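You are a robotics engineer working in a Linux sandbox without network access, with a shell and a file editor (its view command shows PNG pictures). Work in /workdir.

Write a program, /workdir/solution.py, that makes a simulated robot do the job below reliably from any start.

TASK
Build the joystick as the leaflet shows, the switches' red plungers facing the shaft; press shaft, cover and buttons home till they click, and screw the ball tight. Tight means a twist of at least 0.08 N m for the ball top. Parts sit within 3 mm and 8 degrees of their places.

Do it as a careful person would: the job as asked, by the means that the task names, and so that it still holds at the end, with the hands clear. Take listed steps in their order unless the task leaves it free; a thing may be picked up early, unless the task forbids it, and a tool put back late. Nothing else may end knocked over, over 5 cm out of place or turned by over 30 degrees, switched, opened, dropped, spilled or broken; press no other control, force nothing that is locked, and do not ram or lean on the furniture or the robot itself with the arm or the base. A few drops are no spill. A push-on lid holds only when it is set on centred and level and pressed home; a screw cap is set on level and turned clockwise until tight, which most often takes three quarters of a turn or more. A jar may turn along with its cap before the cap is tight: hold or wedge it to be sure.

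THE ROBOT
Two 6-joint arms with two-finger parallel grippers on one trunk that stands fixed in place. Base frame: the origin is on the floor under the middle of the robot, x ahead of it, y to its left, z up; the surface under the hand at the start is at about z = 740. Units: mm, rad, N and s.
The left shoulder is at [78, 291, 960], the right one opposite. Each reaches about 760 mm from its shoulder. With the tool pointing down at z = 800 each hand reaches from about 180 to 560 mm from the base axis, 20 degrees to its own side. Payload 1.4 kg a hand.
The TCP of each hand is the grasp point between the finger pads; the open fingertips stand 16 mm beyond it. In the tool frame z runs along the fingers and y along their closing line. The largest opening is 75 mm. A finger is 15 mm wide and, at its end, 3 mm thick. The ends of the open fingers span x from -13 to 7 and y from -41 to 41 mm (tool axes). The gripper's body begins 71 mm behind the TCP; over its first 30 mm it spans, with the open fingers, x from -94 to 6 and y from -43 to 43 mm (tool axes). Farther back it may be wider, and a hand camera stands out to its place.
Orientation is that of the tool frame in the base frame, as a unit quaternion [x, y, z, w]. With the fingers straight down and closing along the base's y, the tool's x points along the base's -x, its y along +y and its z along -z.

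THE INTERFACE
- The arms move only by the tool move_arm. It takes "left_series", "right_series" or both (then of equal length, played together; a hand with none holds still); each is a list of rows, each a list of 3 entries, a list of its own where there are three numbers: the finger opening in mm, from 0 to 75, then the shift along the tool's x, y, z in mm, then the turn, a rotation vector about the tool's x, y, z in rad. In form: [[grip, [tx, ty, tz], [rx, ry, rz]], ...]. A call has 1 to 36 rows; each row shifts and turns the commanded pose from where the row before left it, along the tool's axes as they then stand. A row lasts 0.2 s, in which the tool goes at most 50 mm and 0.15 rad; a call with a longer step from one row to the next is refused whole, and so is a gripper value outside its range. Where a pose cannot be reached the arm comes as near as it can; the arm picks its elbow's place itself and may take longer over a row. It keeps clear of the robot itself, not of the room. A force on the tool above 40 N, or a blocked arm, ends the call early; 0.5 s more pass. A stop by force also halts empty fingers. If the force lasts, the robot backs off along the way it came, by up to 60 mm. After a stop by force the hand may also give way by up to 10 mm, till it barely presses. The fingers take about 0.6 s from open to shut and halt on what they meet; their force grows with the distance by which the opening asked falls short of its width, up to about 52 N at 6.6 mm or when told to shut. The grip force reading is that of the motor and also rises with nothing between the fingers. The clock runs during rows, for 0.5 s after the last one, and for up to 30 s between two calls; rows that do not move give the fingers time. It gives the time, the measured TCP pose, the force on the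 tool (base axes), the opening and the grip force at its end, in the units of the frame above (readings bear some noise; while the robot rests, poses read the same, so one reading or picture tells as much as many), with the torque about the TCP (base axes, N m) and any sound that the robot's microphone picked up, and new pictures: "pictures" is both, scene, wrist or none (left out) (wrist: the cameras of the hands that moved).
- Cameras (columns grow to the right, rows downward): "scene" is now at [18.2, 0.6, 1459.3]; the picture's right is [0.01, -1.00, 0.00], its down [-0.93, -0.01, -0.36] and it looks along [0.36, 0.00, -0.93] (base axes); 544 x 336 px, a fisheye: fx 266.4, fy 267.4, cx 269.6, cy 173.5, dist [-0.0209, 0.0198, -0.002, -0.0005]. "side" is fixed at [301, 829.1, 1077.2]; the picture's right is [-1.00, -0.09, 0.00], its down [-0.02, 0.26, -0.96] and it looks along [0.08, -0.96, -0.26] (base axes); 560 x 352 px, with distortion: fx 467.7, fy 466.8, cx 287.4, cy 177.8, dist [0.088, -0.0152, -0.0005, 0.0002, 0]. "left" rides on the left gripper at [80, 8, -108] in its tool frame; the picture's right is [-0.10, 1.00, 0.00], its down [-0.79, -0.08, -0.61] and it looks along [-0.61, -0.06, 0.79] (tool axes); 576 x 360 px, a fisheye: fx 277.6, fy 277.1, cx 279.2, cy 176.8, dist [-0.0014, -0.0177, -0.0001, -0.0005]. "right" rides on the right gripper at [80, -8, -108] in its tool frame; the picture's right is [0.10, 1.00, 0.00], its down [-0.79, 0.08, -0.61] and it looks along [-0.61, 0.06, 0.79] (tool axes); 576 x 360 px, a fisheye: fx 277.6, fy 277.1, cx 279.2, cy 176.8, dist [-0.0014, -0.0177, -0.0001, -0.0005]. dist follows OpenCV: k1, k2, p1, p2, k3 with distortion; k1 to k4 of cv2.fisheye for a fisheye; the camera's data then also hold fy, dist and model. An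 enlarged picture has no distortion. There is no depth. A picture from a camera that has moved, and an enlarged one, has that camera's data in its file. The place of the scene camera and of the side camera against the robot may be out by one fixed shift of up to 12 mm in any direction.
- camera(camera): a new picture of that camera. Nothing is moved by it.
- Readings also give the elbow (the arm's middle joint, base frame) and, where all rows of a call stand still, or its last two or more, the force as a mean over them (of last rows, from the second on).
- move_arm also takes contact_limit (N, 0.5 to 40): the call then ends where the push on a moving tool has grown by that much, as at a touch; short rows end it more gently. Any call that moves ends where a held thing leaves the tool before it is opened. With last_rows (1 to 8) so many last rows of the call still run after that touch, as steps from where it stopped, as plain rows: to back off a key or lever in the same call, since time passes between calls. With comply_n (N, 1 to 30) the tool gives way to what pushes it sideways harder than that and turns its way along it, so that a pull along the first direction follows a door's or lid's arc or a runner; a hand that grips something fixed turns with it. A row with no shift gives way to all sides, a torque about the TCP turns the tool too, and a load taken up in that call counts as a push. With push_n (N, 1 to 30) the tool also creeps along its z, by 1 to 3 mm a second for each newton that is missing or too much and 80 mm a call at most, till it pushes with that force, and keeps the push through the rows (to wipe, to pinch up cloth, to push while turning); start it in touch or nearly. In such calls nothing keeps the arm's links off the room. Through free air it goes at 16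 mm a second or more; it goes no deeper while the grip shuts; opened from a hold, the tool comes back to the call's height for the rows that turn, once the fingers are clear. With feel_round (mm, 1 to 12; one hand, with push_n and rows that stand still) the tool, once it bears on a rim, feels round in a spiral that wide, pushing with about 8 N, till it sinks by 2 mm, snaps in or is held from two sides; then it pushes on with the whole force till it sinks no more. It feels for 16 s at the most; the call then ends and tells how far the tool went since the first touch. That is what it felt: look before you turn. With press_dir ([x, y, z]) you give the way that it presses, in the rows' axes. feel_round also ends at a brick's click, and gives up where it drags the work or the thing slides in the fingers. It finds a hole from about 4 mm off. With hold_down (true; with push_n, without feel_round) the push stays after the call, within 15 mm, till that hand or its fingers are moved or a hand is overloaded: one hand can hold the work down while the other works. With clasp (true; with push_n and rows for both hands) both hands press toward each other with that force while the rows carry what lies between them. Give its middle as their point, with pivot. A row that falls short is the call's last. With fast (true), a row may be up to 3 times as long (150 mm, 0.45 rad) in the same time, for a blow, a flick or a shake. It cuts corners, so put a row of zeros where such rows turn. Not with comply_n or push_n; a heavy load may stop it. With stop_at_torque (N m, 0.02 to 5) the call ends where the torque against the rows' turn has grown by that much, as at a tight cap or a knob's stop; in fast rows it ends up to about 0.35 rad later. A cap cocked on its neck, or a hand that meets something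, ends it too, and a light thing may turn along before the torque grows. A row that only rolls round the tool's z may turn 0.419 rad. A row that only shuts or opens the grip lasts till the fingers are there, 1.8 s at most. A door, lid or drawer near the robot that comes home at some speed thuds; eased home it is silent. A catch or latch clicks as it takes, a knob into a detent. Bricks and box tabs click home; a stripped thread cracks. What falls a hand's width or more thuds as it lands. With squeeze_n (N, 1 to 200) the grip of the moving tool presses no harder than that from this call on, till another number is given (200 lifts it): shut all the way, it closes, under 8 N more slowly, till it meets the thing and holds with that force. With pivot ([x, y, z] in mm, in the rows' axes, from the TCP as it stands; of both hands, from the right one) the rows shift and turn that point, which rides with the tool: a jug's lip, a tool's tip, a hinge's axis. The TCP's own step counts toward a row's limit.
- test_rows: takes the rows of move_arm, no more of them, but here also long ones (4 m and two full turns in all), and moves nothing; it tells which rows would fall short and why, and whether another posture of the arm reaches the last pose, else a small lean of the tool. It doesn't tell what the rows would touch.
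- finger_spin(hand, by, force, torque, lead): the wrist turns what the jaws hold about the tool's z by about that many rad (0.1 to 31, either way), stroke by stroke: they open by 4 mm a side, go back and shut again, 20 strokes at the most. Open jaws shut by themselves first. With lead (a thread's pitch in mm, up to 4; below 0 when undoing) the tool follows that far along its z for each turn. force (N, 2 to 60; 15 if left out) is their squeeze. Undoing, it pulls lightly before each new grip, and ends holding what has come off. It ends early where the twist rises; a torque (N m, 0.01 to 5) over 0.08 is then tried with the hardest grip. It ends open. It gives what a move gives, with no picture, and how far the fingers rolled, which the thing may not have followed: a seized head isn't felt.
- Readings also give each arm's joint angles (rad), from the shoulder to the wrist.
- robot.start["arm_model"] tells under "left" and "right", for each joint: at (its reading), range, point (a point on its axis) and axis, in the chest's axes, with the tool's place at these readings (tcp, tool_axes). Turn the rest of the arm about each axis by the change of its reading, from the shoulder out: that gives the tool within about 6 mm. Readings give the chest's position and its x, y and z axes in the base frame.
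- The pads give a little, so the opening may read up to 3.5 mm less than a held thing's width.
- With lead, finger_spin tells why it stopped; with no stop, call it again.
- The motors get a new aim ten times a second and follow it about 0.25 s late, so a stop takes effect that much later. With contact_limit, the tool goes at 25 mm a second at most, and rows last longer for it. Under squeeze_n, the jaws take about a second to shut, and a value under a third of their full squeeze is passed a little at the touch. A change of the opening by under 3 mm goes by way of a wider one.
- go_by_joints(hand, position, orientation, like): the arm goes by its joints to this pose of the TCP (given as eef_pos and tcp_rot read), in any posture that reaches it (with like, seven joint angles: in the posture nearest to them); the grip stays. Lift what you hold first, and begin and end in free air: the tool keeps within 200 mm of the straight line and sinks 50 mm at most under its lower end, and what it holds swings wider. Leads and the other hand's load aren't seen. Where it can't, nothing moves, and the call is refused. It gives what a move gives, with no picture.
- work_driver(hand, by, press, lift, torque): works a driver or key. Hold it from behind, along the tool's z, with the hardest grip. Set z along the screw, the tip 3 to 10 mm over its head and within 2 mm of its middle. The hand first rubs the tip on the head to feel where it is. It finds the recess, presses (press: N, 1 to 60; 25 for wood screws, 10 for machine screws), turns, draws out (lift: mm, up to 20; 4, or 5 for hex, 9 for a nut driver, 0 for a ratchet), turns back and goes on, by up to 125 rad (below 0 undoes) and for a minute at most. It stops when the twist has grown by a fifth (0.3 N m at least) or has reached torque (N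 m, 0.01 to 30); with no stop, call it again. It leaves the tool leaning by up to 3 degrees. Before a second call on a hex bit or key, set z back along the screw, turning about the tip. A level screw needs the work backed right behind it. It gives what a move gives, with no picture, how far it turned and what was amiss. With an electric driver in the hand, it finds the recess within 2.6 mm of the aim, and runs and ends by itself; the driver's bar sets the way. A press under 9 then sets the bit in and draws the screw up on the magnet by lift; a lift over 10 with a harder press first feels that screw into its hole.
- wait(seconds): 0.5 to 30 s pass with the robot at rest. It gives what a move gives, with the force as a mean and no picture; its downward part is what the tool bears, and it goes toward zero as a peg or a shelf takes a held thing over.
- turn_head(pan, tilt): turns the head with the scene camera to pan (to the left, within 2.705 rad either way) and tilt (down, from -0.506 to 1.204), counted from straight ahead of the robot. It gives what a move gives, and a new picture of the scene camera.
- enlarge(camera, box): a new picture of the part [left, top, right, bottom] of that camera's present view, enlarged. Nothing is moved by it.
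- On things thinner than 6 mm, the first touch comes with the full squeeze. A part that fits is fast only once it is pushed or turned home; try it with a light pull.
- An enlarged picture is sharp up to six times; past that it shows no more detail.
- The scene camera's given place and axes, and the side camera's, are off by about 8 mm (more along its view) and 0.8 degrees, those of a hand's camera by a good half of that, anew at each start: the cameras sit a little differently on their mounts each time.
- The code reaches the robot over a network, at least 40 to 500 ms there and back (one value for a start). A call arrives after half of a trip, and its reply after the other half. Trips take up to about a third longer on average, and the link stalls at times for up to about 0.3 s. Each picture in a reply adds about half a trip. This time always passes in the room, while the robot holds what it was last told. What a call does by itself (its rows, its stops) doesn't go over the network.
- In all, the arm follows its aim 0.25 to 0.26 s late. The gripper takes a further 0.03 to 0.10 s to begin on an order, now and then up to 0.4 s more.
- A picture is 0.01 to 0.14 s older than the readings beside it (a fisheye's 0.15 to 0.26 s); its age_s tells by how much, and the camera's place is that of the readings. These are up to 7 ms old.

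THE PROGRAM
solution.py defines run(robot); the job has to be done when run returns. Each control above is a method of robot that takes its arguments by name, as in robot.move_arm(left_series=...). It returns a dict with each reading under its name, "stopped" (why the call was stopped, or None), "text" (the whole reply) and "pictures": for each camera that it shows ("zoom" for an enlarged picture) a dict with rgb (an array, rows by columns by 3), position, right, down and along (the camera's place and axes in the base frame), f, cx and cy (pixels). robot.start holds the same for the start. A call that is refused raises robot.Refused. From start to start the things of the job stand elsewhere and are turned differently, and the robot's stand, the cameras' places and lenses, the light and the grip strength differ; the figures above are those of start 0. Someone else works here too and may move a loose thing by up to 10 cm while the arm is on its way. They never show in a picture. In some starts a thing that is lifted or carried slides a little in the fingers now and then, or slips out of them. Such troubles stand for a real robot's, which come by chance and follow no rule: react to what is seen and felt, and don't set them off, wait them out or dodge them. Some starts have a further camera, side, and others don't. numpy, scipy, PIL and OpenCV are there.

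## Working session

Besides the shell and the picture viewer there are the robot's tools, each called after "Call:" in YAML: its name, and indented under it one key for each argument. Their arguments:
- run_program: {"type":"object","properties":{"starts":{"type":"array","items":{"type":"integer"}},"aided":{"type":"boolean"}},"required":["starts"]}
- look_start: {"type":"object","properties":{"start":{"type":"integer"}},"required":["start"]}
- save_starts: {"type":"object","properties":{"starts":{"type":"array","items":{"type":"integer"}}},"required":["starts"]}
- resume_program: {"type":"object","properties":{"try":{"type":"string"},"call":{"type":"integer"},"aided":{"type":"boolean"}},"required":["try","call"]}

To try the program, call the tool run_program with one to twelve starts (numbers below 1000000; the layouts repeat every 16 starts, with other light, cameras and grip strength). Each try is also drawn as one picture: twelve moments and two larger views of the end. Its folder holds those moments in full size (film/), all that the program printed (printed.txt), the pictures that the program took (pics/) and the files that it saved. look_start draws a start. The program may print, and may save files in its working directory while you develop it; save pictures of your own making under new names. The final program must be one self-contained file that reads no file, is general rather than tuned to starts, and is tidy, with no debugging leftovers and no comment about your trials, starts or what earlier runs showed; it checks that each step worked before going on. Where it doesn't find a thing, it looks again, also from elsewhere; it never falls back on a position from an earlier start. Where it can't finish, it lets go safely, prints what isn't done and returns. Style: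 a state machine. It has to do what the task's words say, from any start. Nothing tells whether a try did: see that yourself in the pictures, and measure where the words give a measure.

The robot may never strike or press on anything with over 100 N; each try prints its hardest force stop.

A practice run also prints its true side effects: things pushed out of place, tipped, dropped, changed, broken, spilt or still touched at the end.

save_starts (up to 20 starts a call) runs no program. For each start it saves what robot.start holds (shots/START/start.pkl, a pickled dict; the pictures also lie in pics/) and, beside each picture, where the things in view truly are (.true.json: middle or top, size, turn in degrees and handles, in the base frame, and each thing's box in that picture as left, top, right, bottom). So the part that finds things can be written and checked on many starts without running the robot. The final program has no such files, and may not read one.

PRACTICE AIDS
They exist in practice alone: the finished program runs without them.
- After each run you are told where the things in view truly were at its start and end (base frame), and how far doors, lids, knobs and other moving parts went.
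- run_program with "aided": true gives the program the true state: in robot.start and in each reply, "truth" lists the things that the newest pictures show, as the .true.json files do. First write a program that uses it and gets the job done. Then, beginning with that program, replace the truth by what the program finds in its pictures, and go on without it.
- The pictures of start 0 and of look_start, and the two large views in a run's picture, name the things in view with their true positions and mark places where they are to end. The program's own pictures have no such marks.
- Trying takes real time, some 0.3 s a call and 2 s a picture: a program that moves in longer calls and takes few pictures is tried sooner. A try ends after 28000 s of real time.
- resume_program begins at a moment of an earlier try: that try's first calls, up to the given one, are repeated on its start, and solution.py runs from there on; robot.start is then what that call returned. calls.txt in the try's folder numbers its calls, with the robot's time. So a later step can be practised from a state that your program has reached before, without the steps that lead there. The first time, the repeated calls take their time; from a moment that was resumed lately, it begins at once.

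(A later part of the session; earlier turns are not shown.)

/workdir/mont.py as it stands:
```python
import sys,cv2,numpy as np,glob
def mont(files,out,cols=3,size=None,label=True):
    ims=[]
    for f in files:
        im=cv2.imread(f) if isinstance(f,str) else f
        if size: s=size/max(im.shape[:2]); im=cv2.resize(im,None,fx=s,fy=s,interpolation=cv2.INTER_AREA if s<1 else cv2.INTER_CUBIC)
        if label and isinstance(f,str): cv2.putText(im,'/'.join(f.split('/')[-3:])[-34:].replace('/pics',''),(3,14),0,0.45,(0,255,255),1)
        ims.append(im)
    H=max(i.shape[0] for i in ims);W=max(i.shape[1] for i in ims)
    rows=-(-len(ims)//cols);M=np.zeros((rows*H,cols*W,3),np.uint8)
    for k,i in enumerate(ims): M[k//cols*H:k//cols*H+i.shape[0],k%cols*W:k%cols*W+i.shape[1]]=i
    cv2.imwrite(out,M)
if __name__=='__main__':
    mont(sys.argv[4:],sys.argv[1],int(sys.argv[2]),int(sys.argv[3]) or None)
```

```bash
cd /workdir && cat src/f_plan.py src/g_arm.py src/h_eyes.py
```

```text
# ----------------------------------------------------------------------------
# Planning: which hand holds a part how, and the way there
# ----------------------------------------------------------------------------

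# Leans of the hand toward where its camera looks, and what each costs.
TILTS = {0.0: 0.0, 0.2: 0.5, -0.2: 0.8, 0.38: 1.2, -0.37: 1.6, 0.55: 2.0, 0.7: 2.8, 0.82: 3.5,
         1.05: 4.5}
LIFT = 30.0
STROKE_GAP = 48.0
OWN_FRONT = 150.0  # the robot's own mounting plate ends here; it would also block the camera
OWN_PLATE = np.mgrid[OWN_FRONT:OWN_FRONT + 1, -390:391:15, 830:921:15].reshape(3, -1).T


@dataclass
class Plan:
    part: Thing
    hand: str
    hold: Hold
    grasp: np.ndarray  # the tool in the part's frame
    skew: float  # by how much the jaws turn the part as they shut
    target: np.ndarray  # where the part is to go
    cost: float
    relay: bool = False  # the target is a spot on the bench


@dataclass
class Stroke:
    hand: str
    first: np.ndarray  # the tool's pose at its start, from the ball's centre
    angle: float
    cost: float


class Clutter:
    """All that a hand has to keep clear of."""

    def __init__(self, world, skip=None):
        points, margins = [OWN_PLATE], [np.zeros(len(OWN_PLATE))]
        for thing in world.things:
            carrier = thing.host or thing
            if carrier.pose is not None and skip not in (thing, carrier):
                points.append(apply(thing.place, thing.kind.shape.skin))
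                margins.append(np.full(len(points[-1]), carrier.kind.margin))
        self.points, self.margins = np.concatenate(points), np.concatenate(margins)

    def room(self, tool, gap, load=()):
        """The least distance from the gripper and from the solids it carries."""
        local = apply(inverse(tool), self.points)
        near = (np.abs(local - [0, 0, -80]) < [150, 130, 210]).all(1)
        solids = [*HAND_SOLIDS, *finger_solids(round(gap)), *load]
        return (outside(local[near], solids) - self.margins[near]).min(initial=50)

    def opening(self, tool, width):
        """The finger gap that is best for coming down round a part, and the room it leaves."""
        choices = [(width + 2 * play, min(self.room(shifted(tool, UP * up), width + 2 * play)
                                          for up in (0, 15, 35)), play) for play in (8, 5, 3)]
        return max(choices, key=lambda choice: min(choice[1] + 1, choice[2]))[:2]


def strain(world, hand, tools):
    """The cost of tool poses: high near the joints' limits, endless beyond them."""
    q = joints_for(SIDES[hand], tools)
    q = q - world.joint_errors(hand, q)
    slack = np.minimum(q - JOINT_LOW, JOINT_HIGH - q)
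    cost = 3 * np.clip(0.3 - slack, 0, None).sum(-1) + 0.1 * abs(q[..., 5]) + 0.5 * abs(q[..., 1])
    wrist = tools @ [-WRIST_TO_TCP[0], 0, -110, 1]
    return np.where((slack.min(-1) > 0.07) & (wrist[..., 0] > OWN_FRONT + 97), cost, np.inf)


@lru_cache
def grasps_of(kind):
    """Every grasp that leaves the hand clear of the part itself and of the table."""
    found = []
    for hold in kind.holds:
        solids = HAND_SOLIDS + finger_solids(round(hold.width + 6))
        for yaw, (tilt, cost) in product(hold.yaws, TILTS.items()):
            grasp = hold.grasp(yaw, tilt)
            lift = max(0, 1.5 - apply(grasp, gripper_corners(hold.width))[:, 2].min())
            grasp = shifted(grasp, UP * lift)
            if lift < 2.5 and outside(apply(inverse(grasp), kind.shape.skin), solids).min() > 0:
                found.append((hold, grasp, cost + hold.cost))
    holds, grasps, costs = zip(*found)
    return holds, np.array(grasps), np.array(costs)


def turned(kind, at):
    """All the poses in which a part looks as it does in this one."""
    period = kind.period or math.pi / 12
    return [at @ pose(yaw=k * period) for k in range(round(2 * math.pi / period))]


def strains(world, tools, rise):
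    """For each hand, the cost of tool poses from which it must be able to rise so far."""
    return np.array([np.maximum(strain(world, hand, tools),
                                strain(world, hand, shifted(tools, UP * rise)) / 2)
                     for hand in SIDES])


class Grips:
    """The ways to take hold of a thing, with their costs for each hand."""

    def __init__(self, world, thing):
        self.world, self.thing, self.clutter = world, thing, Clutter(world, thing)
        self.holds, self.grasps, self.costs = grasps_of(thing.kind)
        self.skew = 0.0

    def at(self, place, rise=LIFT, skew=0.0):
        """Skewed jaws meet the thing at an angle, and square it up as they shut."""
        self.skew, tools = skew, place @ pose(yaw=skew) @ self.grasps
        self.costs = self.costs + strains(self.world, tools, rise) + 4 * abs(skew)
        for k in np.flatnonzero(np.isfinite(self.costs).any(0)):
            self.costs[:, k] += self.crowding(tools[k], self.holds[k].spread(skew))
        return self

    def only(self, hand, hold, grasp):
        self.holds, self.grasps = [hold], grasp[None]
        self.costs = np.array([[0 if side == hand else np.inf] for side in SIDES])
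        return self

    def crowding(self, tool, width):
        room = self.clutter.opening(tool, width)[1]
        return np.inf if room < 0 else 0.15 * max(0, 9 - room)

    def table(self, targets, rise=LIFT, twist=0.0):
        """The cost, by hand, target and grasp, of bringing the thing to the targets."""
        able = np.isfinite(self.costs).any(0)
        table = np.full((len(SIDES), len(targets), len(able)), np.inf)
        ends = [strains(self.world, (targets @ pose(yaw=-turn))[:, None] @ self.grasps[able], rise)
                for turn in {0.0, twist / 2, twist}]
        table[..., able] = self.costs[:, None, able] + np.max(ends, 0)
        return table

    def plan(self, targets, rise=LIFT, twist=0.0, extras=0.0):
        """The cheapest plan, or None; extras are further costs of the targets."""
        table = self.table(np.array(targets), rise, twist) + np.reshape(extras, (-1, 1))
        best, found = None, 0
        for index in np.argsort(table, axis=None)[:600]:
            hand, target, k = np.unravel_index(index, table.shape)
            cost = table[hand, target, k]
            if cost == np.inf or best and (cost > best.cost - 0.2 or found > 25):
                break
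            cost += self.crowding(targets[target] @ self.grasps[k], self.holds[k].width)
            found += cost < np.inf
            if cost < (best.cost if best else np.inf):
                best = Plan(self.thing, list(SIDES)[hand], self.holds[k], self.grasps[k],
                            self.skew, targets[target], cost)
        return best


def cheapest(plans):
    return min(filter(None, plans), key=lambda plan: plan.cost, default=None)


def depth_in(outline, points):
    """How far the points lie inside the convex hull of an outline; below zero outside it."""
    return -outside(points, [hull(outline[:, :2])])


def free_spots(world, thing, near, avoid=()):
    """Poses on the bench where a thing can be set down, and what each costs."""
    grid = np.mgrid[280:521:24, -300:301:24].reshape(2, -1).T.astype(float)
    radius = thing.kind.radius
    room = cKDTree(Clutter(world, thing).points[:, :2]).query(grid)[0] - radius
    for outline in avoid:
        room = np.minimum(room, -depth_in(outline, grid) - radius)
    good = (room > 8) & (depth_in(world.bench, grid) > 0.8 * radius + 15)
    cost = 0.04 * np.clip(40 - room, 0, None) + np.linalg.norm(grid - near[:2], axis=1) / 400
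    yaws = np.arange(12) * math.pi / 6
    spots = [pose([*spot, TABLE], yaw=yaw) for spot in grid[good] for yaw in yaws]
    return np.reshape(spots, (-1, 4, 4)), np.repeat(cost[good], len(yaws))


class Planner:
    """Plans the next move of a part toward the seat of a step."""

    def __init__(self, world, step):
        self.world, self.step = world, step
        self.seat = world.the(BASE).pose @ shifted(step.seat, UP * step.drop)

    def to_seat(self, grips):
        kind = self.step.kind
        return grips.plan(turned(kind, self.seat), self.step.clear - self.step.drop, kind.twist)

    def to_bench(self, choices, near, avoid=()):
        """Sets the part down where it can be taken up again for its seat."""
        thing = choices[0].thing
        spots, costs = free_spots(self.world, thing, near, avoid)
        onward = Grips(self.world, thing).at(self.seat, self.step.clear - self.step.drop)
        costs = costs + onward.table(spots).min((0, 2))
        plan = cheapest(grips.plan(spots, extras=costs) for grips in choices)
        return plan and replace(plan, relay=True)

    def direct(self, part):
        return self.to_seat(Grips(self.world, part).at(part.place))

    def relay(self, part, avoid=()):
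        if part.kind is SHAFT:
            return None
        skews = (0, 0.3, -0.3, 0.6, -0.6) if part.kind is SWITCH else (0,)
        choices = [Grips(self.world, part).at(part.place, skew=skew) for skew in skews]
        return self.to_bench(choices, part.place[:3, 3], avoid)

    def clearing(self, part, steps):
        """Moves another part out of the way of the hand."""
        for other in self.world.standing():
            near = min(norm((other.pose - at)[:2, 3]) for at in (part.place, self.seat))
            if other is part or not other.kind.holds or near > 150 + other.kind.radius:
                continue
            stood, other.pose = other.pose, None
            plan = self.direct(part) or self.relay(part)
            other.pose = stood
            if plan:
                avoid = [apply(at @ plan.grasp, gripper_corners(60))
                         for at in (part.place @ pose(yaw=plan.skew), plan.target)]
                step = next(step for step in steps if step.kind is other.kind and not step.done)
                if plan := Planner(self.world, step).relay(other, avoid):
                    return plan
        return None


def swung(tool, centre, angle):
    """The pose turned clockwise about the upright line through a point."""
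    return pose(centre, yaw=-angle) @ pose(-centre) @ tool


def turning_room(world, hand, tool, centre, angles):
    """For each angle, whether the open hand can be swung so far round the ball."""
    tools = np.array([swung(tool, centre, angle) for angle in angles])
    clutter = Clutter(world, world.the(BALL))
    costs = np.max([strain(world, hand, shifted(tools, UP * up)) for up in (-7, 10)], 0)
    return [cost < np.inf and clutter.room(shifted(at, UP * -7), STROKE_GAP) > 4
            for cost, at in zip(costs, tools)]


def best_stroke(world, centre):
    """The longest easy stroke round the ball, or None."""
    angles, strokes = np.arange(140) * math.pi / 35, []
    for hand, (tilt, cost) in product(SIDES, TILTS.items()):
        grasp, run = shifted(BALL.holds[0].grasp(0, tilt), -np.array(BALL_CENTRE)), 0
        room = turning_room(world, hand, shifted(grasp, centre), centre, angles[:70])
        for angle, free in zip(angles, room + room):
            run = run + 1 if free else 0
            span = (run - 1) * angles[1]
            used = min(0.88 * span, 2.7)
            if used > 0.25:
                first = swung(grasp, np.zeros(3), angle - (span + used) / 2)
                strokes.append(Stroke(hand, first, used, 0.25 * cost - used - 0.05 * span))
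    return cheapest(strokes)


def raised(side, q, height):
    """The arm's posture with the TCP straight above, as near as the joints allow."""
    tool = forward(side, q)
    tool[2, 3] = max(tool[2, 3], height)
    inward = (swivel_point(side) - tool[:3, 3]) * [0.01, 0.01, 0]
    while np.isnan(q := joints_for(side, tool)).any():
        tool = shifted(tool, inward)
    return np.clip(q, JOINT_LOW + 0.03, JOINT_HIGH - 0.03)


def route(world, hand, start, goal, gap, load=()):
    """Joint angles that lead straight up, across above everything, and straight down."""
    side, clutter = SIDES[hand], Clutter(world)
    ends = [forward(side, q)[2, 3] for q in (start, goal)]

    def room(level):
        a, b = raised(side, start, level), raised(side, goal, level)
        step = jacobian(side, (a + b) / 2) @ (b - a)
        path = np.linspace(a, b, 2 + int(norm(step[:3]) / 15 + norm(step[3:]) / 0.15))
        return min(clutter.room(forward(side, q + world.joint_errors(hand, q)), gap, load)
                   for q in path)

    levels = np.arange(min(ends), max(*ends, 960) + 1, 20)
    level = next((z for z in levels if room(z) > 16), None) or max(levels, key=room)
    up, down = ([raised(side, q, z) for z in np.arange(level, end, -25)]
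                for q, end in zip((start, goal), ends))
    return up[::-1] + down + [goal]
# ----------------------------------------------------------------------------
# An arm with its gripper and camera
# ----------------------------------------------------------------------------

DITHER = FRICTION * [1, 1, -1, -1, -1, 1]


class Trouble(Exception):
    """A step did not go as planned."""


class Arm:
    def __init__(self, robot, world, hand):
        self.robot, self.world, self.hand, self.side = robot, world, hand, SIDES[hand]
        self.sounds = ""
        self.take(robot.start)
        self.aim, self.grip, self.droop = self.q, 75.0, np.zeros(6)
        self.whole = robot.start["pictures"][hand]
        self.mount = inverse(forward(self.side, self.q)) @ camera_pose(self.whole)
        self.load = self.held = None
        self.parked = self.tied = False

    def take(self, reply):
        self.reply = reply
        self.q = read_joints(self.hand, reply)
        self.gap = reply[self.hand + "_finger_gap"]
        self.force = np.array(reply[self.hand + "_wrist_force"])
        self.torque = np.array(reply[self.hand + "_torque"])
        self.sounds += " ".join(line for line in reply["text"].splitlines() if "heard" in line)

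    @property
    def tool(self):
        return forward(self.side, self.q + self.world.joint_errors(self.hand, self.q))

    def joints(self, tool):
        """What the joints will read when the tool truly has this pose."""
        q = joints_for(self.side, tool)
        if np.isnan(q).any():
            raise Trouble("a pose is out of reach")
        return q - self.world.joint_errors(self.hand, q)

    def rows(self, start, end, count=1):
        """The fewest rows that lead from one set of joint angles to another."""
        tools = [forward(self.side, q) for q in np.linspace(start, end, count + 1)]
        steps = [inverse(a) @ b for a, b in zip(tools, tools[1:])]
        rows = [[self.grip, step[:3, 3].tolist(), rotvec(step[:3, :3]).tolist()] for step in steps]
        excess = max(max(norm(shift) / 45, norm(turn) / 0.14) for _, shift, turn in rows)
        return rows if excess <= 1 else self.rows(start, end, math.ceil(count * excess))

    def play(self, aims, **options):
        """Command these joint angles one after the other."""
        rows = []
        for aim in np.clip(aims, JOINT_LOW + 0.005, JOINT_HIGH - 0.005):
            rows += self.rows(self.aim, aim)
            self.aim = aim
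        for first in range(0, len(rows), 36):
            series = {self.hand + "_series": rows[first:first + 36]}
            self.take(self.robot.move_arm(**series, **options))
            if self.reply["stopped"] or "out of reach" in self.reply["text"]:
                self.aim, self.droop = self.q, np.zeros(6)
                raise Trouble(self.reply["stopped"] or "the arm fell short")

    def resync(self, tool):
        """Go to a pose in free air such that the commanded pose is known again."""
        self.aim = self.joints(tool)
        read = forward(self.side, self.aim)
        self.take(self.robot.go_by_joints(
            hand=self.hand, position=read[:3, 3].tolist(),
            orientation=Rotation.from_matrix(read[:3, :3]).as_quat().tolist()))

    def line(self, tool, count):
        """Joint angles in so many steps along the straight line to a pose."""
        start = self.tool
        step = difference(tool, start)
        return np.array([self.joints(nudged(start, step * (k + 1) / count)) for k in range(count)])

    def travel(self, tool, grip=None):
        """Go to a pose over all that is in the way."""
        self.parked = False
        load = placed([self.load.shape.envelope], self.held) if self.load else ()
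        self.grip = self.grip if grip is None else grip
        path = route(self.world, self.hand, self.q, self.joints(tool), max(self.gap, self.grip), load)
        self.play([q + self.droop for q in path + path[-1:]])

    def ease(self, tool, speed=2.5, learn=True):
        """Go straight to a pose; a dying dither keeps friction from holding the joints back."""
        step = difference(tool, self.tool)
        path = self.line(tool, max(5, math.ceil(norm(step[:3]) / speed + norm(step[3:]) / 0.05)))
        sizes = [2.0] * (len(path) - 2) + [1.8, 1.6, 1.4, 1.2, 1.0, 0.7, 0, 0]
        self.play([path[min(k, len(path) - 1)] + self.droop + DITHER * size * (-1) ** (len(sizes) - k)
                   for k, size in enumerate(sizes)])
        if learn:
            self.droop += 0.5 * np.clip(path[-1] - self.q, -FRICTION, FRICTION)
        return difference(self.tool, tool)

    def push(self, tool, force):
        """Push straight down with a force, the tool being at about this pose."""
        q = self.joints(tool)
        aim = q + self.droop - force * jacobian(self.side, q)[2] / STIFFNESS
        self.play([*np.linspace(self.aim, aim, 4)[1:],
                   *[aim + DITHER * size for size in (1.6, -1.6, 1.4, -1.2, 0.8, 0)]])

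    def set_grip(self, grip):
        self.grip = float(np.clip(grip, 0, 75))
        self.play([self.aim] * 3)

    def swing(self, tool, centre, start, end, force):
        """Turn a pose about the upright through a point, leading each joint by its friction."""
        angles = np.linspace(start, end, math.ceil(abs(end - start) / 0.125) + 1)
        path = np.array([self.joints(swung(tool, centre, angle)) for angle in angles])
        lead = 0.7 * FRICTION * np.clip(np.gradient(path, abs(angles[1] - start), axis=0) / 0.03, -1, 1)
        self.play([q + self.droop + ahead - force * jacobian(self.side, q)[2] / STIFFNESS
                   for q, ahead in zip(path[1:], lead[1:])])

    def has(self, hold):
        """Whether the fingers' gap is that of this hold."""
        return -4.5 < self.gap - hold.width < 2.5

    def take_hold(self, part, place, hold):
        self.set_grip(0)
        log("grip", None, [], self.gap, hold.width)  #D
        part.lose()
        if not self.has(hold):
            raise Trouble(f"the fingers did not get the {part.kind.name}")
        held = inverse(self.tool) @ place
        self.load, self.held = part, shifted(held, [0, -apply(held, hold.point)[1], 0])
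        part.held = True

    def tug(self):
        """Whether the held part is fast: the hand does not follow a light pull."""
        low = self.tool
        self.ease(shifted(low, UP * 8), learn=False)
        log("pull", None, [], difference(self.tool, low)[:3], self.force)  #D
        return self.tool[2, 3] < low[2, 3] + 4

    def let_go(self, grip):
        """Stop pushing, then open."""
        self.play([self.q + self.droop])
        if self.load:
            self.load.held, self.load = False, None
        self.set_grip(grip)

    def withdraw(self):
        """Rise straight out of the work, as far as the arm can."""
        tool = self.tool
        top = max(0, TABLE + 135 + (self.load.kind.height if self.load else 0) - tool[2, 3])
        for rise in np.linspace(top, 0, 8)[:-1]:
            q = joints_for(self.side, shifted(tool, UP * rise))
            if rise > 5 and ((q > JOINT_LOW) & (q < JOINT_HIGH)).all():
                self.ease(shifted(tool, UP * rise), 6, learn=False)
                return

    def park(self):
        home = hand_down([230, 430 * self.side, 950])
        if not self.parked:
            if self.world.standing():
                self.travel(home)
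            self.resync(home)
            self.parked = True

    def calibrate(self):
        """Learn how the camera sits from where it sees the fingers."""
        for grip, radius in ((75, 62), (36, 42)):
            self.set_grip(grip)
            view = self.view(apply(self.tool, [0, 0, 8]), radius)
            view.picture.blockers = []
            shape = finger_outline(self.gap)
            expected, _, spread = self.world.expect(view, None)
            fit = view.picture.search(shape, expected, spread, expected[:3, 2], tries=8)
            log("calibrate", view, [(shape, fit)], self.hand, fit.score)  #D
            if fit.score > GOOD_FIT:
                self.world.learn(view, None, shape, fit)

    def enlarge(self, point, radius):
        trim = self.world.trims[self.hand][:6]
        direction = apply(inverse(self.tool @ nudged(self.mount, trim)), point)
        box = zoom_box(self.whole, direction, radius / norm(direction))
        return self.robot.enlarge(camera=self.hand, box=box)["pictures"]["zoom"]

    def view(self, point, radius):
        """An enlarged picture round a point."""
        return self.as_view(Picture(self.enlarge(point, radius)))

    def as_view(self, picture):
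        """A picture just taken, with the fingers marked as hiding things."""
        trim = self.world.trims[self.hand][:6]
        turn = forward(self.side, self.q)[:3, :3].T @ picture.read[:3, :3]
        mount = pose(self.mount[:3, 3], turn)
        picture.blockers = placed(finger_solids(round(self.gap)), inverse(nudged(mount, trim)))
        return View(self.hand, picture, mount, self.q)
# ----------------------------------------------------------------------------
# Looking
# ----------------------------------------------------------------------------


class Eyes:
    def __init__(self, robot, world):
        self.robot, self.world = robot, world

    def scan_from_head(self):
        scene = self.robot.turn_head(pan=0.0, tilt=1.05)["pictures"]["scene"]
        back = inverse(camera_pose(scene))
        boxes = [zoom_box(scene, apply(back, [x, y, TABLE]), 0.22)
                 for x, y in product((290, 570), (-270, 10, 290))]
        picture = top_view([self.robot.enlarge(camera="scene", box=box)["pictures"]["zoom"]
                            for box in boxes])
        view = View("scene", picture, picture.read)
        Survey(self.world, view).whole()
        log("survey", view, [(t.shape, Fit(self.world.expect(view, t)[0])) for t in self.world.standing()], [t.kind.name for t in self.world.missing()])  #D

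    def scan_from_hand(self, arm):
        ahead = (arm.tool @ [-30, 0, 240, 1])[0]
        tiles = [arm.enlarge([ahead, arm.tool[1, 3] + aside, TABLE], 150) for aside in (-230, 0, 230)]
        view = arm.as_view(top_view(tiles))
        Survey(self.world, view).partial()
        log("survey", view, [(t.shape, Fit(self.world.expect(view, t)[0])) for t in self.world.standing()], [t.kind.name for t in self.world.missing()])  #D

    def see(self, view, thing, least=GOOD_FIT):
        """Where a standing thing is according to this view."""
        world, picture = self.world, view.picture
        own = picture.blockers
        picture.blockers = own + placed(world.solids_near(thing), inverse(world.camera(view)))
        fit = world.find(view, thing)
        if fit.score < least + 0.15:
            moved = world.find(view, thing, 5, 0.1 if thing.kind.period else 0)
            if moved.score > max(fit.score + 0.12, GOOD_FIT + 0.1):
                world.doubt(thing, 5, 0.1)
                fit = moved
        log("see", view, [(thing.shape, fit)], thing.kind.name, round(fit.score, 2), fit.count, difference(world.camera(view) @ fit.pose, thing.pose) * DEG)  #D
        if fit.score < least:
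            raise Trouble(f"the {thing.kind.name} is not where it was")
        seen = world.learn(view, thing, thing.shape, fit)
        picture.blockers = own
        return seen

    def see_load(self, arm, view):
        """Measure how the held part sits in the fingers, and let it hide what is behind it."""
        kind, picture = arm.load.kind, view.picture
        tool = self.world.expect(view, None)[0]
        expected = tool @ arm.held
        fit, slid = (picture.search(kind.shape, expected, spread_of(tool, shift, turn),
                                    expected[:3, 2], kind.period, 4)
                     for shift, turn in (([1.2, 0.5, 0.25], [0.01, 0.02, 0.015]),
                                         ([3, 0.5, 5], [0.01, 0.1, 0.05])))
        step = difference(inverse(tool) @ slid.pose, arm.held)
        scores = fit.score, slid.score  #D
        if slid.score > fit.score + 0.04 and (abs(step[2]) > 2.2 or norm(step[3:]) > 0.05):
            fit = slid
        log("load", view, [(kind.shape, fit)], kind.name, *scores, fit.count, difference(inverse(tool) @ fit.pose, arm.held) * DEG, step * DEG)  #D
        if fit.score < 0.45:
            raise Trouble(f"the {kind.name} is not seen in the fingers")
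        arm.held = inverse(tool) @ fit.pose
        picture.blockers = picture.blockers + placed(kind.shape.solids, fit.pose)

    def see_seated(self, view, kind, seat):
        """The pose, in the base's frame, of a part that should be on a seat; None if unseen."""
        base, picture = self.world.the(BASE), view.picture
        own, back = picture.blockers, inverse(self.world.camera(view))
        picture.blockers = own + placed(kind.shape.solids, back @ base.pose @ seat)
        frame = self.see(view, base, 0.4)
        frame = inverse(self.world.camera(view)) @ frame
        picture.blockers = own + placed(base.kind.shape.solids, frame)
        for rider in base.riders:
            if rider.seat is not seat:
                picture.blockers += placed(rider.kind.shape.solids, frame @ rider.seat)
        spread = spread_of(frame, [0.6, 0.6, 4], [0.03, 0.03, 0.03])
        fit = picture.search(kind.shape, frame @ seat, spread, frame[:3, 2], kind.period)
        log("seated", view, [(kind.shape, fit)], kind.name, fit.score, fit.count, difference(inverse(frame) @ fit.pose, seat) * DEG)  #D
        return inverse(frame) @ fit.pose if fit.score > 0.45 else None
```

```bash
cd /workdir && cat src/b_kin.py hooks.py go0.py go.py build.sh; sed -n 118,145p runs/027_start33/printed.txt | cut -c1-220
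```

```text
# ----------------------------------------------------------------------------
# Arm geometry. Joints: swivel, shoulder, elbow, wrist pitch, wrist side, roll
# ----------------------------------------------------------------------------

SIDES = {"left": 1, "right": -1}
UPPER_ARM, FOREARM, WRIST = 264.0, (245.0, 60.0), 74.0
WRIST_TO_TCP = np.array([44.0, 0.0, 166.3])
FLIP = np.diag([-1.0, 1.0, -1.0])
JOINT_LOW = np.array([-1.6, -1.0, 0.45, -1.535, -1.5, -2.059])
JOINT_HIGH = np.array([1.6, 2.05, 3.0, 1.535, 1.5, 2.059])
STIFFNESS = np.array([80.0, 80.0, 80.0, 10.0, 10.0, 10.0]) * 1000  # N mm per rad
FRICTION = np.array([6, 14, 11, 8, 9, 7]) * 1e-3  # rad by which a joint trails its aim


def swivel_point(side):
    return np.array([60.0, 300.0 * side, 960.0])


def chain(side, q):
    """The tool's pose, and a point on each joint's axis with that axis."""
    swivel = rot(UP * q[0])
    across = swivel[:, 1]
    shoulder = swivel_point(side) + 20 * swivel[:, 0]
    elbow = shoulder + rot(across * q[1]) @ UP * UPPER_ARM
    fore = rot(across * (q[1] + q[2] - math.pi / 2)) @ swivel
    pitch = elbow + fore @ [FOREARM[0], 0, FOREARM[1]]
    link = rot(across * (q[1] + q[2] + q[3] - math.pi)) @ swivel
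    wrist = pitch - link[:, 2] * WRIST
    hand = link @ rot([q[4], 0, 0])
    tool = hand @ rot(UP * q[5]) @ FLIP
    points = np.array([swivel_point(side), shoulder, elbow, pitch, wrist, wrist])
    axes = np.array([UP, across, across, across, link[:, 0], hand[:, 2]])
    return pose(wrist + tool @ WRIST_TO_TCP, tool), points, axes


def forward(side, q):
    return chain(side, q)[0]


def jacobian(side, q):
    tool, points, axes = chain(side, q)
    return np.r_[np.cross(axes, tool[:3, 3] - points).T, axes.T]


def joints_for(side, tool):
    """The elbow-up joint angles of tool poses; NaN for those that are too far away."""
    wrist = tool[..., :3, 3] - tool[..., :3, :3] @ WRIST_TO_TCP - swivel_point(side)
    x, y, z = np.moveaxis(wrist, -1, 0)
    swivel = np.arctan2(y, x)
    m = np.moveaxis(tool[..., :3, :3] @ FLIP, (-2, -1), (0, 1))
    ahead = np.cos(swivel) * m[0] + np.sin(swivel) * m[1]
    across = np.cos(swivel) * m[1] - np.sin(swivel) * m[0]
    pitch = np.arctan2(ahead[2], m[2, 2])
    out = np.hypot(x, y) - 20 + WRIST * np.sin(pitch)
    up = z + WRIST * np.cos(pitch)
    fore = math.hypot(*FOREARM)
    cosine = (out ** 2 + up ** 2 - UPPER_ARM ** 2 - fore ** 2) / (2 * UPPER_ARM * fore)
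    bend = np.arccos(np.where(np.abs(cosine) < 1, cosine, np.nan))
    shoulder = np.arctan2(out, up) - np.arctan2(fore * np.sin(bend), UPPER_ARM + fore * cosine)
    elbow = bend + math.atan2(FOREARM[1], FOREARM[0])
    return np.stack([swivel, shoulder, elbow, pitch + math.pi - shoulder - elbow,
                     -np.arcsin(np.clip(across[2], -1, 1)), np.arctan2(across[0], across[1])], -1)


def hand_down(position, yaw=0.0, tilt=0.0):
    """Fingers down, the camera looking along yaw; tilt leans the fingertips that way."""
    return pose(position, rot(UP * yaw) @ rot([0, -tilt, 0]) @ FLIP)


def read_joints(hand, reply):
    """Joint angles from a reply, sharpened by the finer reading of the TCP's place."""
    side = SIDES[hand]
    a = reply[hand + "_joint angles"]
    q = np.array([-side * a[0], a[1], a[3], a[4], side * (a[5] - math.pi / 2), side * a[6]])
    lever = jacobian(side, q)[:3]
    miss = np.array(reply[hand + "_eef_pos"]) - forward(side, q)[:3, 3]
    return q + lever.T @ np.linalg.solve(lever @ lever.T + np.eye(3) * 150 ** 2, miss)


# ----------------------------------------------------------------------------
# The gripper, in the tool frame
# ----------------------------------------------------------------------------

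TIP = 16.0
# Sections through a finger: z, its back edge's x, its inner and its outer face's y.
FINGER = [(TIP, -5.5, 0, 2.8), (-12, -31, 0.7, 7.6), (-37, -54, 2.1, 18), (-52, -98, 3, 26),
          (-71, -98, 3, 26)]


def box(xs, ys, zs):
    return np.array([[x, y, z] for x in xs for y in ys for z in zs], float)


HAND_BOXES = [box((-98, 8), (-46, 46), (-57, -112)), box((-80, -8), (-36, 36), (-112, -280)),
              box((0, 96), (-22, 22), (-93, -124))]
HAND_SOLIDS = [hull(corners) for corners in HAND_BOXES]


@lru_cache
def finger_solids(gap):
    return [hull([[x, side * (gap / 2 + y), z] for z, back, *faces in pair
                  for x in (back, 5.3) for y in faces])
            for side in (1, -1) for pair in zip(FINGER, FINGER[1:])]


def gripper_corners(gap):
    return np.concatenate(HAND_BOXES + [box((back, 5.3), (-gap / 2 - y, gap / 2 + y), [z])
                                        for z, back, _, y in FINGER])


def finger_outline(gap):
    """The edges of the fingers that the hand's own camera sees against the table."""
    shape = Shape(1.0)
    for side in (1, -1):
        for corners in ([(4.88, 3.18, 13), (5.0, 7.55, -12), (5.1, 14.96, -30)],
                        [(4.87, 0.6, 15.3), (4.87, 2.2, 15.3)], [(3, 0, 15.3), (-4.1, 0, 15.3)],
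                        [(-6.1, 0, 15), (-16.8, -0.08, 3), (-34.9, 1.02, -17)]):
            shape.spacing = max(0.4, norm(np.subtract(corners[0], corners[1])) / 14)
            shape.lines([(x, side * (gap / 2 + y), z) for x, y, z in corners])
    return shape
import pickle,time,os,glob,sys
np.set_printoptions(precision=1,suppress=True,linewidth=170)
DEG=np.array([1,1,1,57.3,57.3,57.3])
class Counted:
    Refused=Exception
    def __init__(s,r): s.r=r;s.n=0;s.start=r.start;s.Refused=r.Refused;s.truth={};s.clock=0
    def __getattr__(s,k):
        f=getattr(s.r,k)
        def g(**kw):
            s.n+=1;r=f(**kw);s.clock=r.get('clock',s.clock);s.last=r
            if 'truth' in r and r['truth']: s.truth=r['truth']
            odd=[l for l in r['text'].split('\n') if 'joints allow' not in l and not l.startswith(('left_','right_','chest','head','clock')) and l.strip()]
            if k not in('enlarge','test_rows','turn_head') and odd: print('   !',s.n,k,' | '.join(odd)[:400])
            return r
        return g
R=None;T0=time.time();LOGN=[0]
def log(tag,view,items,*a):
    LOGN[0]+=1;name=''
    if view is not None:
        pic=view.picture;name=f'v{R.n:03d}_{tag}'
        im=np.clip(255*(pic.rgb[...,::-1]/255.)**(1/1.4),0,255).astype(np.uint8).copy()
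        for k,(sh,fit) in enumerate(items):
            P,_=pic.visible_edges(sh,fit.pose)
            for x,y in pic.pixels(apply(fit.pose,P)): cv2.circle(im,(int(x*16),int(y*16)),12,[(0,255,255),(255,0,255),(0,255,0)][k%3],-1,cv2.LINE_AA,4)
        cv2.imwrite(name+'.jpg',im)
        if tag!='survey': pickle.dump(dict(rgb=cv2.imencode('.png',pic.rgb)[1],f=pic.focal,centre=pic.centre,read=pic.read,blockers=pic.blockers,mount=view.mount,joints=view.joints,camera=view.camera,poses=[f.pose for _,f in items],a=a),open(name+'.pkl','wb'))
    print(f'{R.n:3d} {tag}',*[round(x,2) if isinstance(x,float) else x for x in a],flush=True)
KINDS={k.name:k for k in KIT}
class Pk(pickle.Pickler):
    def persistent_id(s,o):
        if isinstance(o,Kind): return ('kind',o.name)
        if isinstance(o,Counted): return ('robot',)
        if isinstance(o,type) and o.__module__==Job.__module__: return ('cls',o.__name__)
class Un(pickle.Unpickler):
    def persistent_load(s,p): return KINDS[p[1]] if p[0]=='kind' else R if p[0]=='robot' else globals()[p[1]]
def checkpoint(job,state):
    print(f'== {state.__name__} call {R.n} clock {R.clock:.0f} real {time.time()-T0:.0f}',flush=True)
    if state.__name__=='recover': truth(R,True)
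    with open(f's{R.n:03d}.state','wb') as f: Pk(f).dump((job,state.__name__))
def resume(folder,n):
    job,name=Un(open(glob.glob(f'/workdir/runs/{folder}*/s{n:03d}.state')[0],'rb')).load();R.n=n
    return job,getattr(job,name)
def truth(R,every=False):
    if 'truth' not in R.start: return
    b=[t for t in R.truth if t['name']=='joystick base']
    c=b[0]['centre'] if b else None
    print('   T',*[(t['name'][-6:],*map(int,t['centre']),int(t['yaw']),t['tilt']) for t in R.truth if 'mailer' not in t['name'] and (every or c is None or norm(np.subtract(t['centre'],c)[:2])<60)])
def summary():
    sys.stdout.flush();print('.'*1500)
def run(robot):
    global R
    R=Counted(robot);job=Job(R)
    job.run(job.prepare)
    print(' '*3000)
def run(robot):
    global R
    R=Counted(robot);job,st=resume('023',290);R.n=292
    arm=job.arm;arm.take(robot.start)
    t0=job.above_seat(8);arm.aim=arm.joints(job.above_seat(7))+arm.droop-2.5*jacobian(arm.side,arm.q)[2]/STIFFNESS
    ax=job.goal[:3,3]
    def at(a,dz=0): return shifted(pose(ax)@pose(yaw=-a)@pose(-ax)@t0,UP*dz)
    def show(tag):
        view=arm.view(apply(arm.tool,arm.held[:3,3]),60)
        print(tag,job.miss()[:3],arm.force,arm.reply[arm.hand+'_torque'],arm.gap,round((arm.aim-arm.q)[5]*1e3),[(t['centre'],t['yaw'],t['tilt']) for t in R.truth if t['name'] in('ball top','joystick base')],flush=True)
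    def arc(a,b,dz,force):
        n=math.ceil(abs(b-a)/0.12)
        qs=np.array([arm.joints(at(x,dz)) for x in np.linspace(a,b,n+1)])
        d=np.gradient(qs,axis=0)
        arm.play([q+arm.droop+np.clip(e/0.003,-1,1)*FRICTION*0.7-force*jacobian(arm.side,q)[2]/STIFFNESS for q,e in zip(qs[1:],d[1:])])
    dz=0;high=0
    for k in range(20):
        for a in np.arange(6)*0.5:
            arc(a,a+0.5,dz,2)
            hi=arm.reply[arm.hand+'_torque'][2]>0.14
            if hi or a==2.5: show(f'{k} {a+.5}')
            high+=hi
            b=[t for t in R.truth if t['name']=='joystick base']
            if b and abs(b[0]['yaw']+113)>20 or high>4: arm.set_grip(50);show('end');return
        dz-=0.48
        arm.set_grip(50);arc(3,0,dz,0);arm.ease(at(0,dz));arm.set_grip(0)
#!/bin/bash
# usage: build.sh [extra files]
cd /workdir; python3 - "$@" <<'P'
import sys,glob
open('solution.py','w').write('\n\n'.join(open(f).read() for f in sorted(glob.glob('src/[a-z]_*.py'))+sys.argv[1:]))
P
python3 -m py_compile solution.py
107 seated switch 0.88 255 [-0.3  0.4  0.9  0.1 -0.3  0.7]
== accept call 107 clock 234 real 321
   T ('k base', 365, 106, 756, 95, 0) ('switch', 372, 104, 769, -85, 0) ('switch', 326, 106, 769, 95, 0) ('switch', 350, 128, 769, 4, 0)
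== choose call 107 clock 234 real 321
107 plan switch 4 switch left (-2.9, 0, 8) -0.2 5.69 [223.6  44.1 740. ] True 0.3
== fetch call 107 clock 234 real 322
111 see switch 0.91 264 [ 0.5 -2.2  2.7  0.1  0.1 -0.4]
113 see switch 0.89 262 [ 0.2 -0.3  1.9  0.1  0.1 -0. ]
114 down [-0.1 -0.8  2.3 -0.1 -0.2 -0.1] [ 0.3  4.9 -0.6 -1.  -1.2  1.2]
115 down [ 0.9 -0.1 -0.2  0.1  0.2 -0. ] [-0.9  2.5  2.9 -3.6 -0.9  2.7]
116 grip 34.8 33.8
== set_down call 117 clock 261 real 344
119 load switch 0.33 0.39 269 [-1.4  0.7  0.1 -0.8  0.2  6.3] [-1.4  0.7  0.1 -0.8  0.2  6.3]
Trouble in set_down: the switch is not seen in the fingers
== recover call 119 clock 268 real 352
   T ('k base', 365, 106, 756, 95, 0) ('switch', 372, 104, 769, -85, 0) ('switch', 326, 106, 769, 95, 0) ('switch', 323, 229, 769, 162, 1) ('switch', 350, 128, 769, 4, 0) ('r ring', 358, -162, 746, -29, 0) ('sleeve', 475
== survey call 120 clock 274 real 357
129 survey []
== look_around call 129 clock 280 real 373
== sight call 129 clock 280 real 373
== choose call 129 clock 280 real 373
== choose_again call 129 clock 280 real 373
== set_down call 129 clock 280 real 374
131 load switch 0.29 0.38 258 [ 0.2  0.9 -2.  -1.5  1.   8.3] [ 0.2  0.9 -2.  -1.5  1.   8.3]
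Trouble in set_down: the switch is not seen in the fingers
== recover call 131 clock 289 real 382
   T ('k base', 365, 106, 756, 95, 0) ('switch', 372, 104, 769, -85, 0) ('switch', 326, 106, 769, 95, 0) ('switch', 321, 235, 768, 163, 1) ('switch', 350, 128, 769, 4, 0) ('r ring', 358, -162, 746, -29, 0) ('sleeve', 475
== survey call 132 clock 295 real 387
```

```bash
cd /workdir && python3 mont.py pics/m2.png 3 480 runs/027_start33/v113_see.jpg runs/027_start33/v119_load.jpg runs/027_start33/v131_load.jpg; sed -n 70,100p runs/027_start35/printed.txt | cut -c1-200; sed -n 8,60p runs/027_start44/printed.txt | cut -c1-200
```

```text
== accept call 86 clock 170 real 230
   T ('k base', 459, 32, 756, -81, 0) ('switch', 452, 33, 769, 100, 0) ('switch', 475, 11, 769, -171, 0)
== choose call 86 clock 170 real 230
 86 plan switch 3 switch right (-2.9, 0, 8) 0.55 8.19 [ 624.4 -102.7  739.9] True -0.3
== fetch call 86 clock 170 real 232
 88 see switch 0.83 297 [ 1.3 -2.1  0.3 -0.2  0.2 -1.1]
 90 see switch 0.71 296 [-0.4  2.3  0.5  0.2  0.1  0.7]
 91 down [ 0.9  0.1  2.7  0.2 -0.3  0. ] [ -0.9  11.5 -14.    7.2  -0.1   1.8]
 92 down [-1.  -0.7 -0.6  0.   0.2 -0.1] [ -0.5  12.6 -16.9   7.3  -0.4   2.8]
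 93 grip 33.9 33.8
== set_down call 94 clock 191 real 249
 96 load switch 0.44 0.39 302 [-0.3 -2.   0.2  1.3 -0.1  2.2] [-1.  -1.8  1.3  0.1 -0.1 -0.6]
Trouble in set_down: the switch is not seen in the fingers
== recover call 96 clock 194 real 254
   T ('k base', 459, 32, 756, -81, 0) ('switch', 452, 33, 769, 100, 0) ('switch', 402, -91, 768, -45, 0) ('switch', 475, 11, 769, -171, 0) ('switch', 650, 65, 745, 89, 0) ('r ring', 341, 228, 746, 111
== survey call 97 clock 200 real 262
106 survey ['ring']
== look_around call 106 clock 206 real 280
110 survey ['ring']
116 survey ['ring']
122 survey []
== sight call 122 clock 228 real 315
== choose call 122 clock 228 real 315
== choose_again call 122 clock 228 real 315
== carry call 124 clock 234 real 320
126 load switch 0.42 0.5 263 [-3.9 -1.3  6.1 -2.9  1.7 -6.3] [-3.9 -1.3  6.1 -2.9  1.7 -6.3]
126 see base 0.86 427 [ 2.2  2.1  1.9 -0.3  0.1 -0.5]
== align call 126 clock 239 real 328
128 load switch 0.42 0.81 272 [ 3.8  0.5 -6.4 -3.2 -2.  -5.4] [ 3.8  0.5 -6.4 -3.2 -2.  -5.4]
128 see base 0.78 458 [ 1.3 -0.3  1.3  0.2  0.  -0.1]
128 hover [-6.5  0.5 16.4 -0.7 -1.8  6.5] [  0.7   9.5 -13.3   5.6  -1.5   0.2]
== look_around call 17 clock 11 real 39
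== sight call 17 clock 11 real 39
 19 see base 0.8 1027 [  0.3  21.6 -10.    1.3   2.4   0.2]
 23 see base 0.42 953 [-5.9 19.3  2.2  0.7 -0.6  5.7]
Trouble in sight: the base is not where it was
== recover call 23 clock 35 real 60
   T ('k base', 587, 123, 756, 83, 0) ('switch', 427, 67, 745, 79, 0) ('switch', 471, 194, 745, -52, 0) ('switch', 380, 125, 745, -3, 0) ('switch', 511, -21, 745, -136, 0) ('r ring', 468, 135, 746, -1
== survey call 23 clock 35 real 60
 32 survey []
== look_around call 32 clock 42 real 75
== sight call 32 clock 42 real 75
 34 see base 0.61 950 [-8.5 16.   4.1  0.3 -0.4  1.1]
== choose call 34 clock 49 real 83
 34 plan switch 1 switch left (-2.9, 0, 8) 0.38 3.33 [479.  194.6 740. ] False 0.0
== fetch call 34 clock 49 real 84
 38 see switch 0.9 291 [ 1.1 -0.7  2.9  0.6  0.3 -0.4]
 40 see switch 0.79 286 [-0.3  0.2  0.5  0.3  0.2  0.5]
 41 down [ 2.9 -0.9  2.  -0.4 -0.6  0. ] [-1.1  1.1  0.7  1.7  1.1  0.5]
 42 down [-1.2 -0.3 -1.5  0.   0.3  0.2] [-0.6 -0.7  0.9  0.4  1.2 -1.6]
 43 down [-1.7  0.2 -1.1  0.1  0.4 -0.2] [-0.3 -1.4 -0.2 -0.6  1.7 -0.1]
 44 grip 33.0 33.8
== carry call 45 clock 76 real 108
 47 load switch 0.93 0.92 232 [-0.3  0.4  0.1 -0.3  0.5  0.2] [-0.3  0.5  0.1 -1.2  0.4 -0.4]
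 47 see base 0.71 634 [-8.8 -3.3 -5.3  0.4  1.1  0.5]
== align call 47 clock 78 real 116
 49 load switch 0.93 0.92 231 [-0.3 -0.  -0.1 -0.2 -0.4 -0.2] [-0.4 -0.2  0.1  1.  -0.4  0.6]
 49 see base 0.28 688 [-0.3  1.6  1.   0.3 -0.2  0.4]
Trouble in align: the base is not where it was
== recover call 49 clock 85 real 129
   T ('k base', 587, 123, 756, 83, 0) ('switch', 427, 67, 745, 79, 0) ('switch', 587, 124, 778, -97, 1) ('switch', 380, 125, 745, -3, 0) ('switch', 511, -21, 745, -136, 0) ('r ring', 468, 135, 746, -1
== survey call 50 clock 92 real 136
 59 survey []
== look_around call 59 clock 98 real 153
== sight call 59 clock 98 real 153
== choose call 59 clock 98 real 153
== choose_again call 59 clock 98 real 153
== set_down call 59 clock 98 real 153
 61 load switch 0.88 0.87 233 [-0.1 -0.1  0.   0.5  0.1  0.5] [ 0.  -0.  -0.1 -0.2  0.1 -0.1]
 67 see switch 0.43 299 [-6.4  3.9 -1.5  0.  -0.1  3.3]
Trouble in set_down: the switch is not where it was
== recover call 67 clock 116 real 174
   T ('k base', 587, 123, 756, 83, 0) ('switch', 427, 67, 745, 79, 0) ('switch', 366, 208, 745, -118, 0) ('switch', 380, 125, 745, -3, 0) ('switch', 511, -21, 745, -136, 0) ('r ring', 468, 135, 746, -
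== survey call 70 clock 124 real 179
 79 survey []
== look_around call 79 clock 128 real 193
== sight call 79 clock 128 real 193
== choose call 79 clock 128 real 193
 79 plan switch 1 switch left (-2.9, 0, 8) 0.38 3.1 [374.4 204.8 740. ] False 0.0
== fetch call 79 clock 128 real 194
 81 see switch 0.33 286 [-4.8  1.1 -2.6 -0.   0.3 -2.3]
Trouble in fetch: the switch is not where it was
== recover call 81 clock 136 real 200
   T ('k base', 587, 123, 756, 83, 0) ('switch', 427, 67, 745, 79, 0) ('switch', 366, 208, 745, -118, 0) ('switch', 380, 125, 745, -3, 0) ('switch', 511, -21, 745, -136, 0) ('r ring', 468, 135, 746, -
```

View /workdir/pics/m2.png

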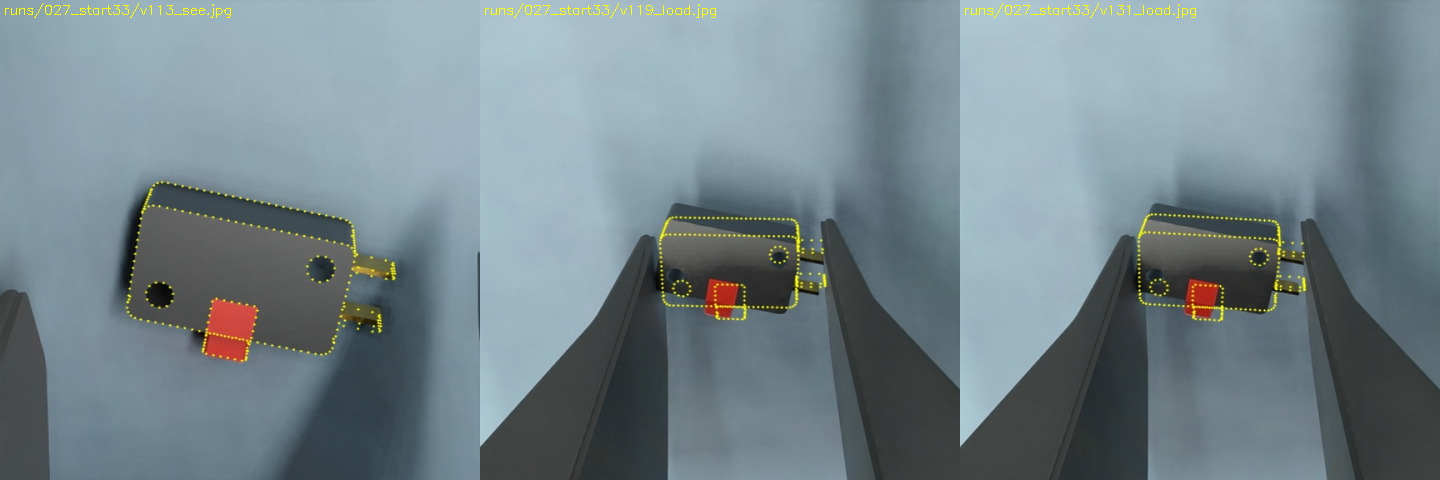

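```bash
cd /workdir && python3 mont.py pics/m2.png 3 520 runs/027_start44/v019_see.jpg runs/027_start44/v023_see.jpg runs/027_start44/v047_see.jpg runs/027_start44/v049_see.jpg runs/027_start44/v067_see.jpg runs/027_start44/v081_see.jpg; sed -n 1,8p runs/027_start44/printed.txt | cut -c1-200; sed -n 1,22p runs/027_start37/printed.txt | cut -c1-200
```

```text
== prepare call 0 clock 0 real 0
  3 calibrate left 1.0
  5 calibrate left 0.99
  8 calibrate right 0.99
 10 calibrate right 0.99
== survey call 10 clock 10 real 13
 17 survey []
== look_around call 17 clock 11 real 39
== prepare call 0 clock 0 real 0
  3 calibrate left 0.99
  5 calibrate left 0.98
  8 calibrate right 1.0
 10 calibrate right 0.96
== survey call 10 clock 13 real 15
 17 survey []
== look_around call 17 clock 16 real 45
== sight call 17 clock 16 real 45
 19 see base 0.91 988 [-0.4 -1.3  0.3  0.1  2.1  1. ]
 23 see base 0.5 1049 [-11.8  -6.8   0.3  -2.6   3.    0.8]
Trouble in sight: the base is not where it was
== recover call 23 clock 46 real 67
   T ('k base', 354, -82, 756, -90, 0) ('switch', 242, -109, 745, -54, 0) ('switch', 488, -127, 745, -92, 0) ('switch', 479, -50, 745, 124, 0) ('switch', 245, -307, 745, -126, 0) ('r ring', 238, -224,
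== survey call 23 clock 46 real 67
 32 survey []
== look_around call 32 clock 55 real 85
== sight call 32 clock 55 real 85
 34 see base 0.7 1031 [-12.   -6.9   0.5  -1.6   3.    1. ]
== choose call 34 clock 65 real 92
 34 plan switch 1 switch right (0, 2.1, 8) -0.0 1.85 [ 252.1 -106.6  740. ] False 0.0
== fetch call 34 clock 65 real 93
```

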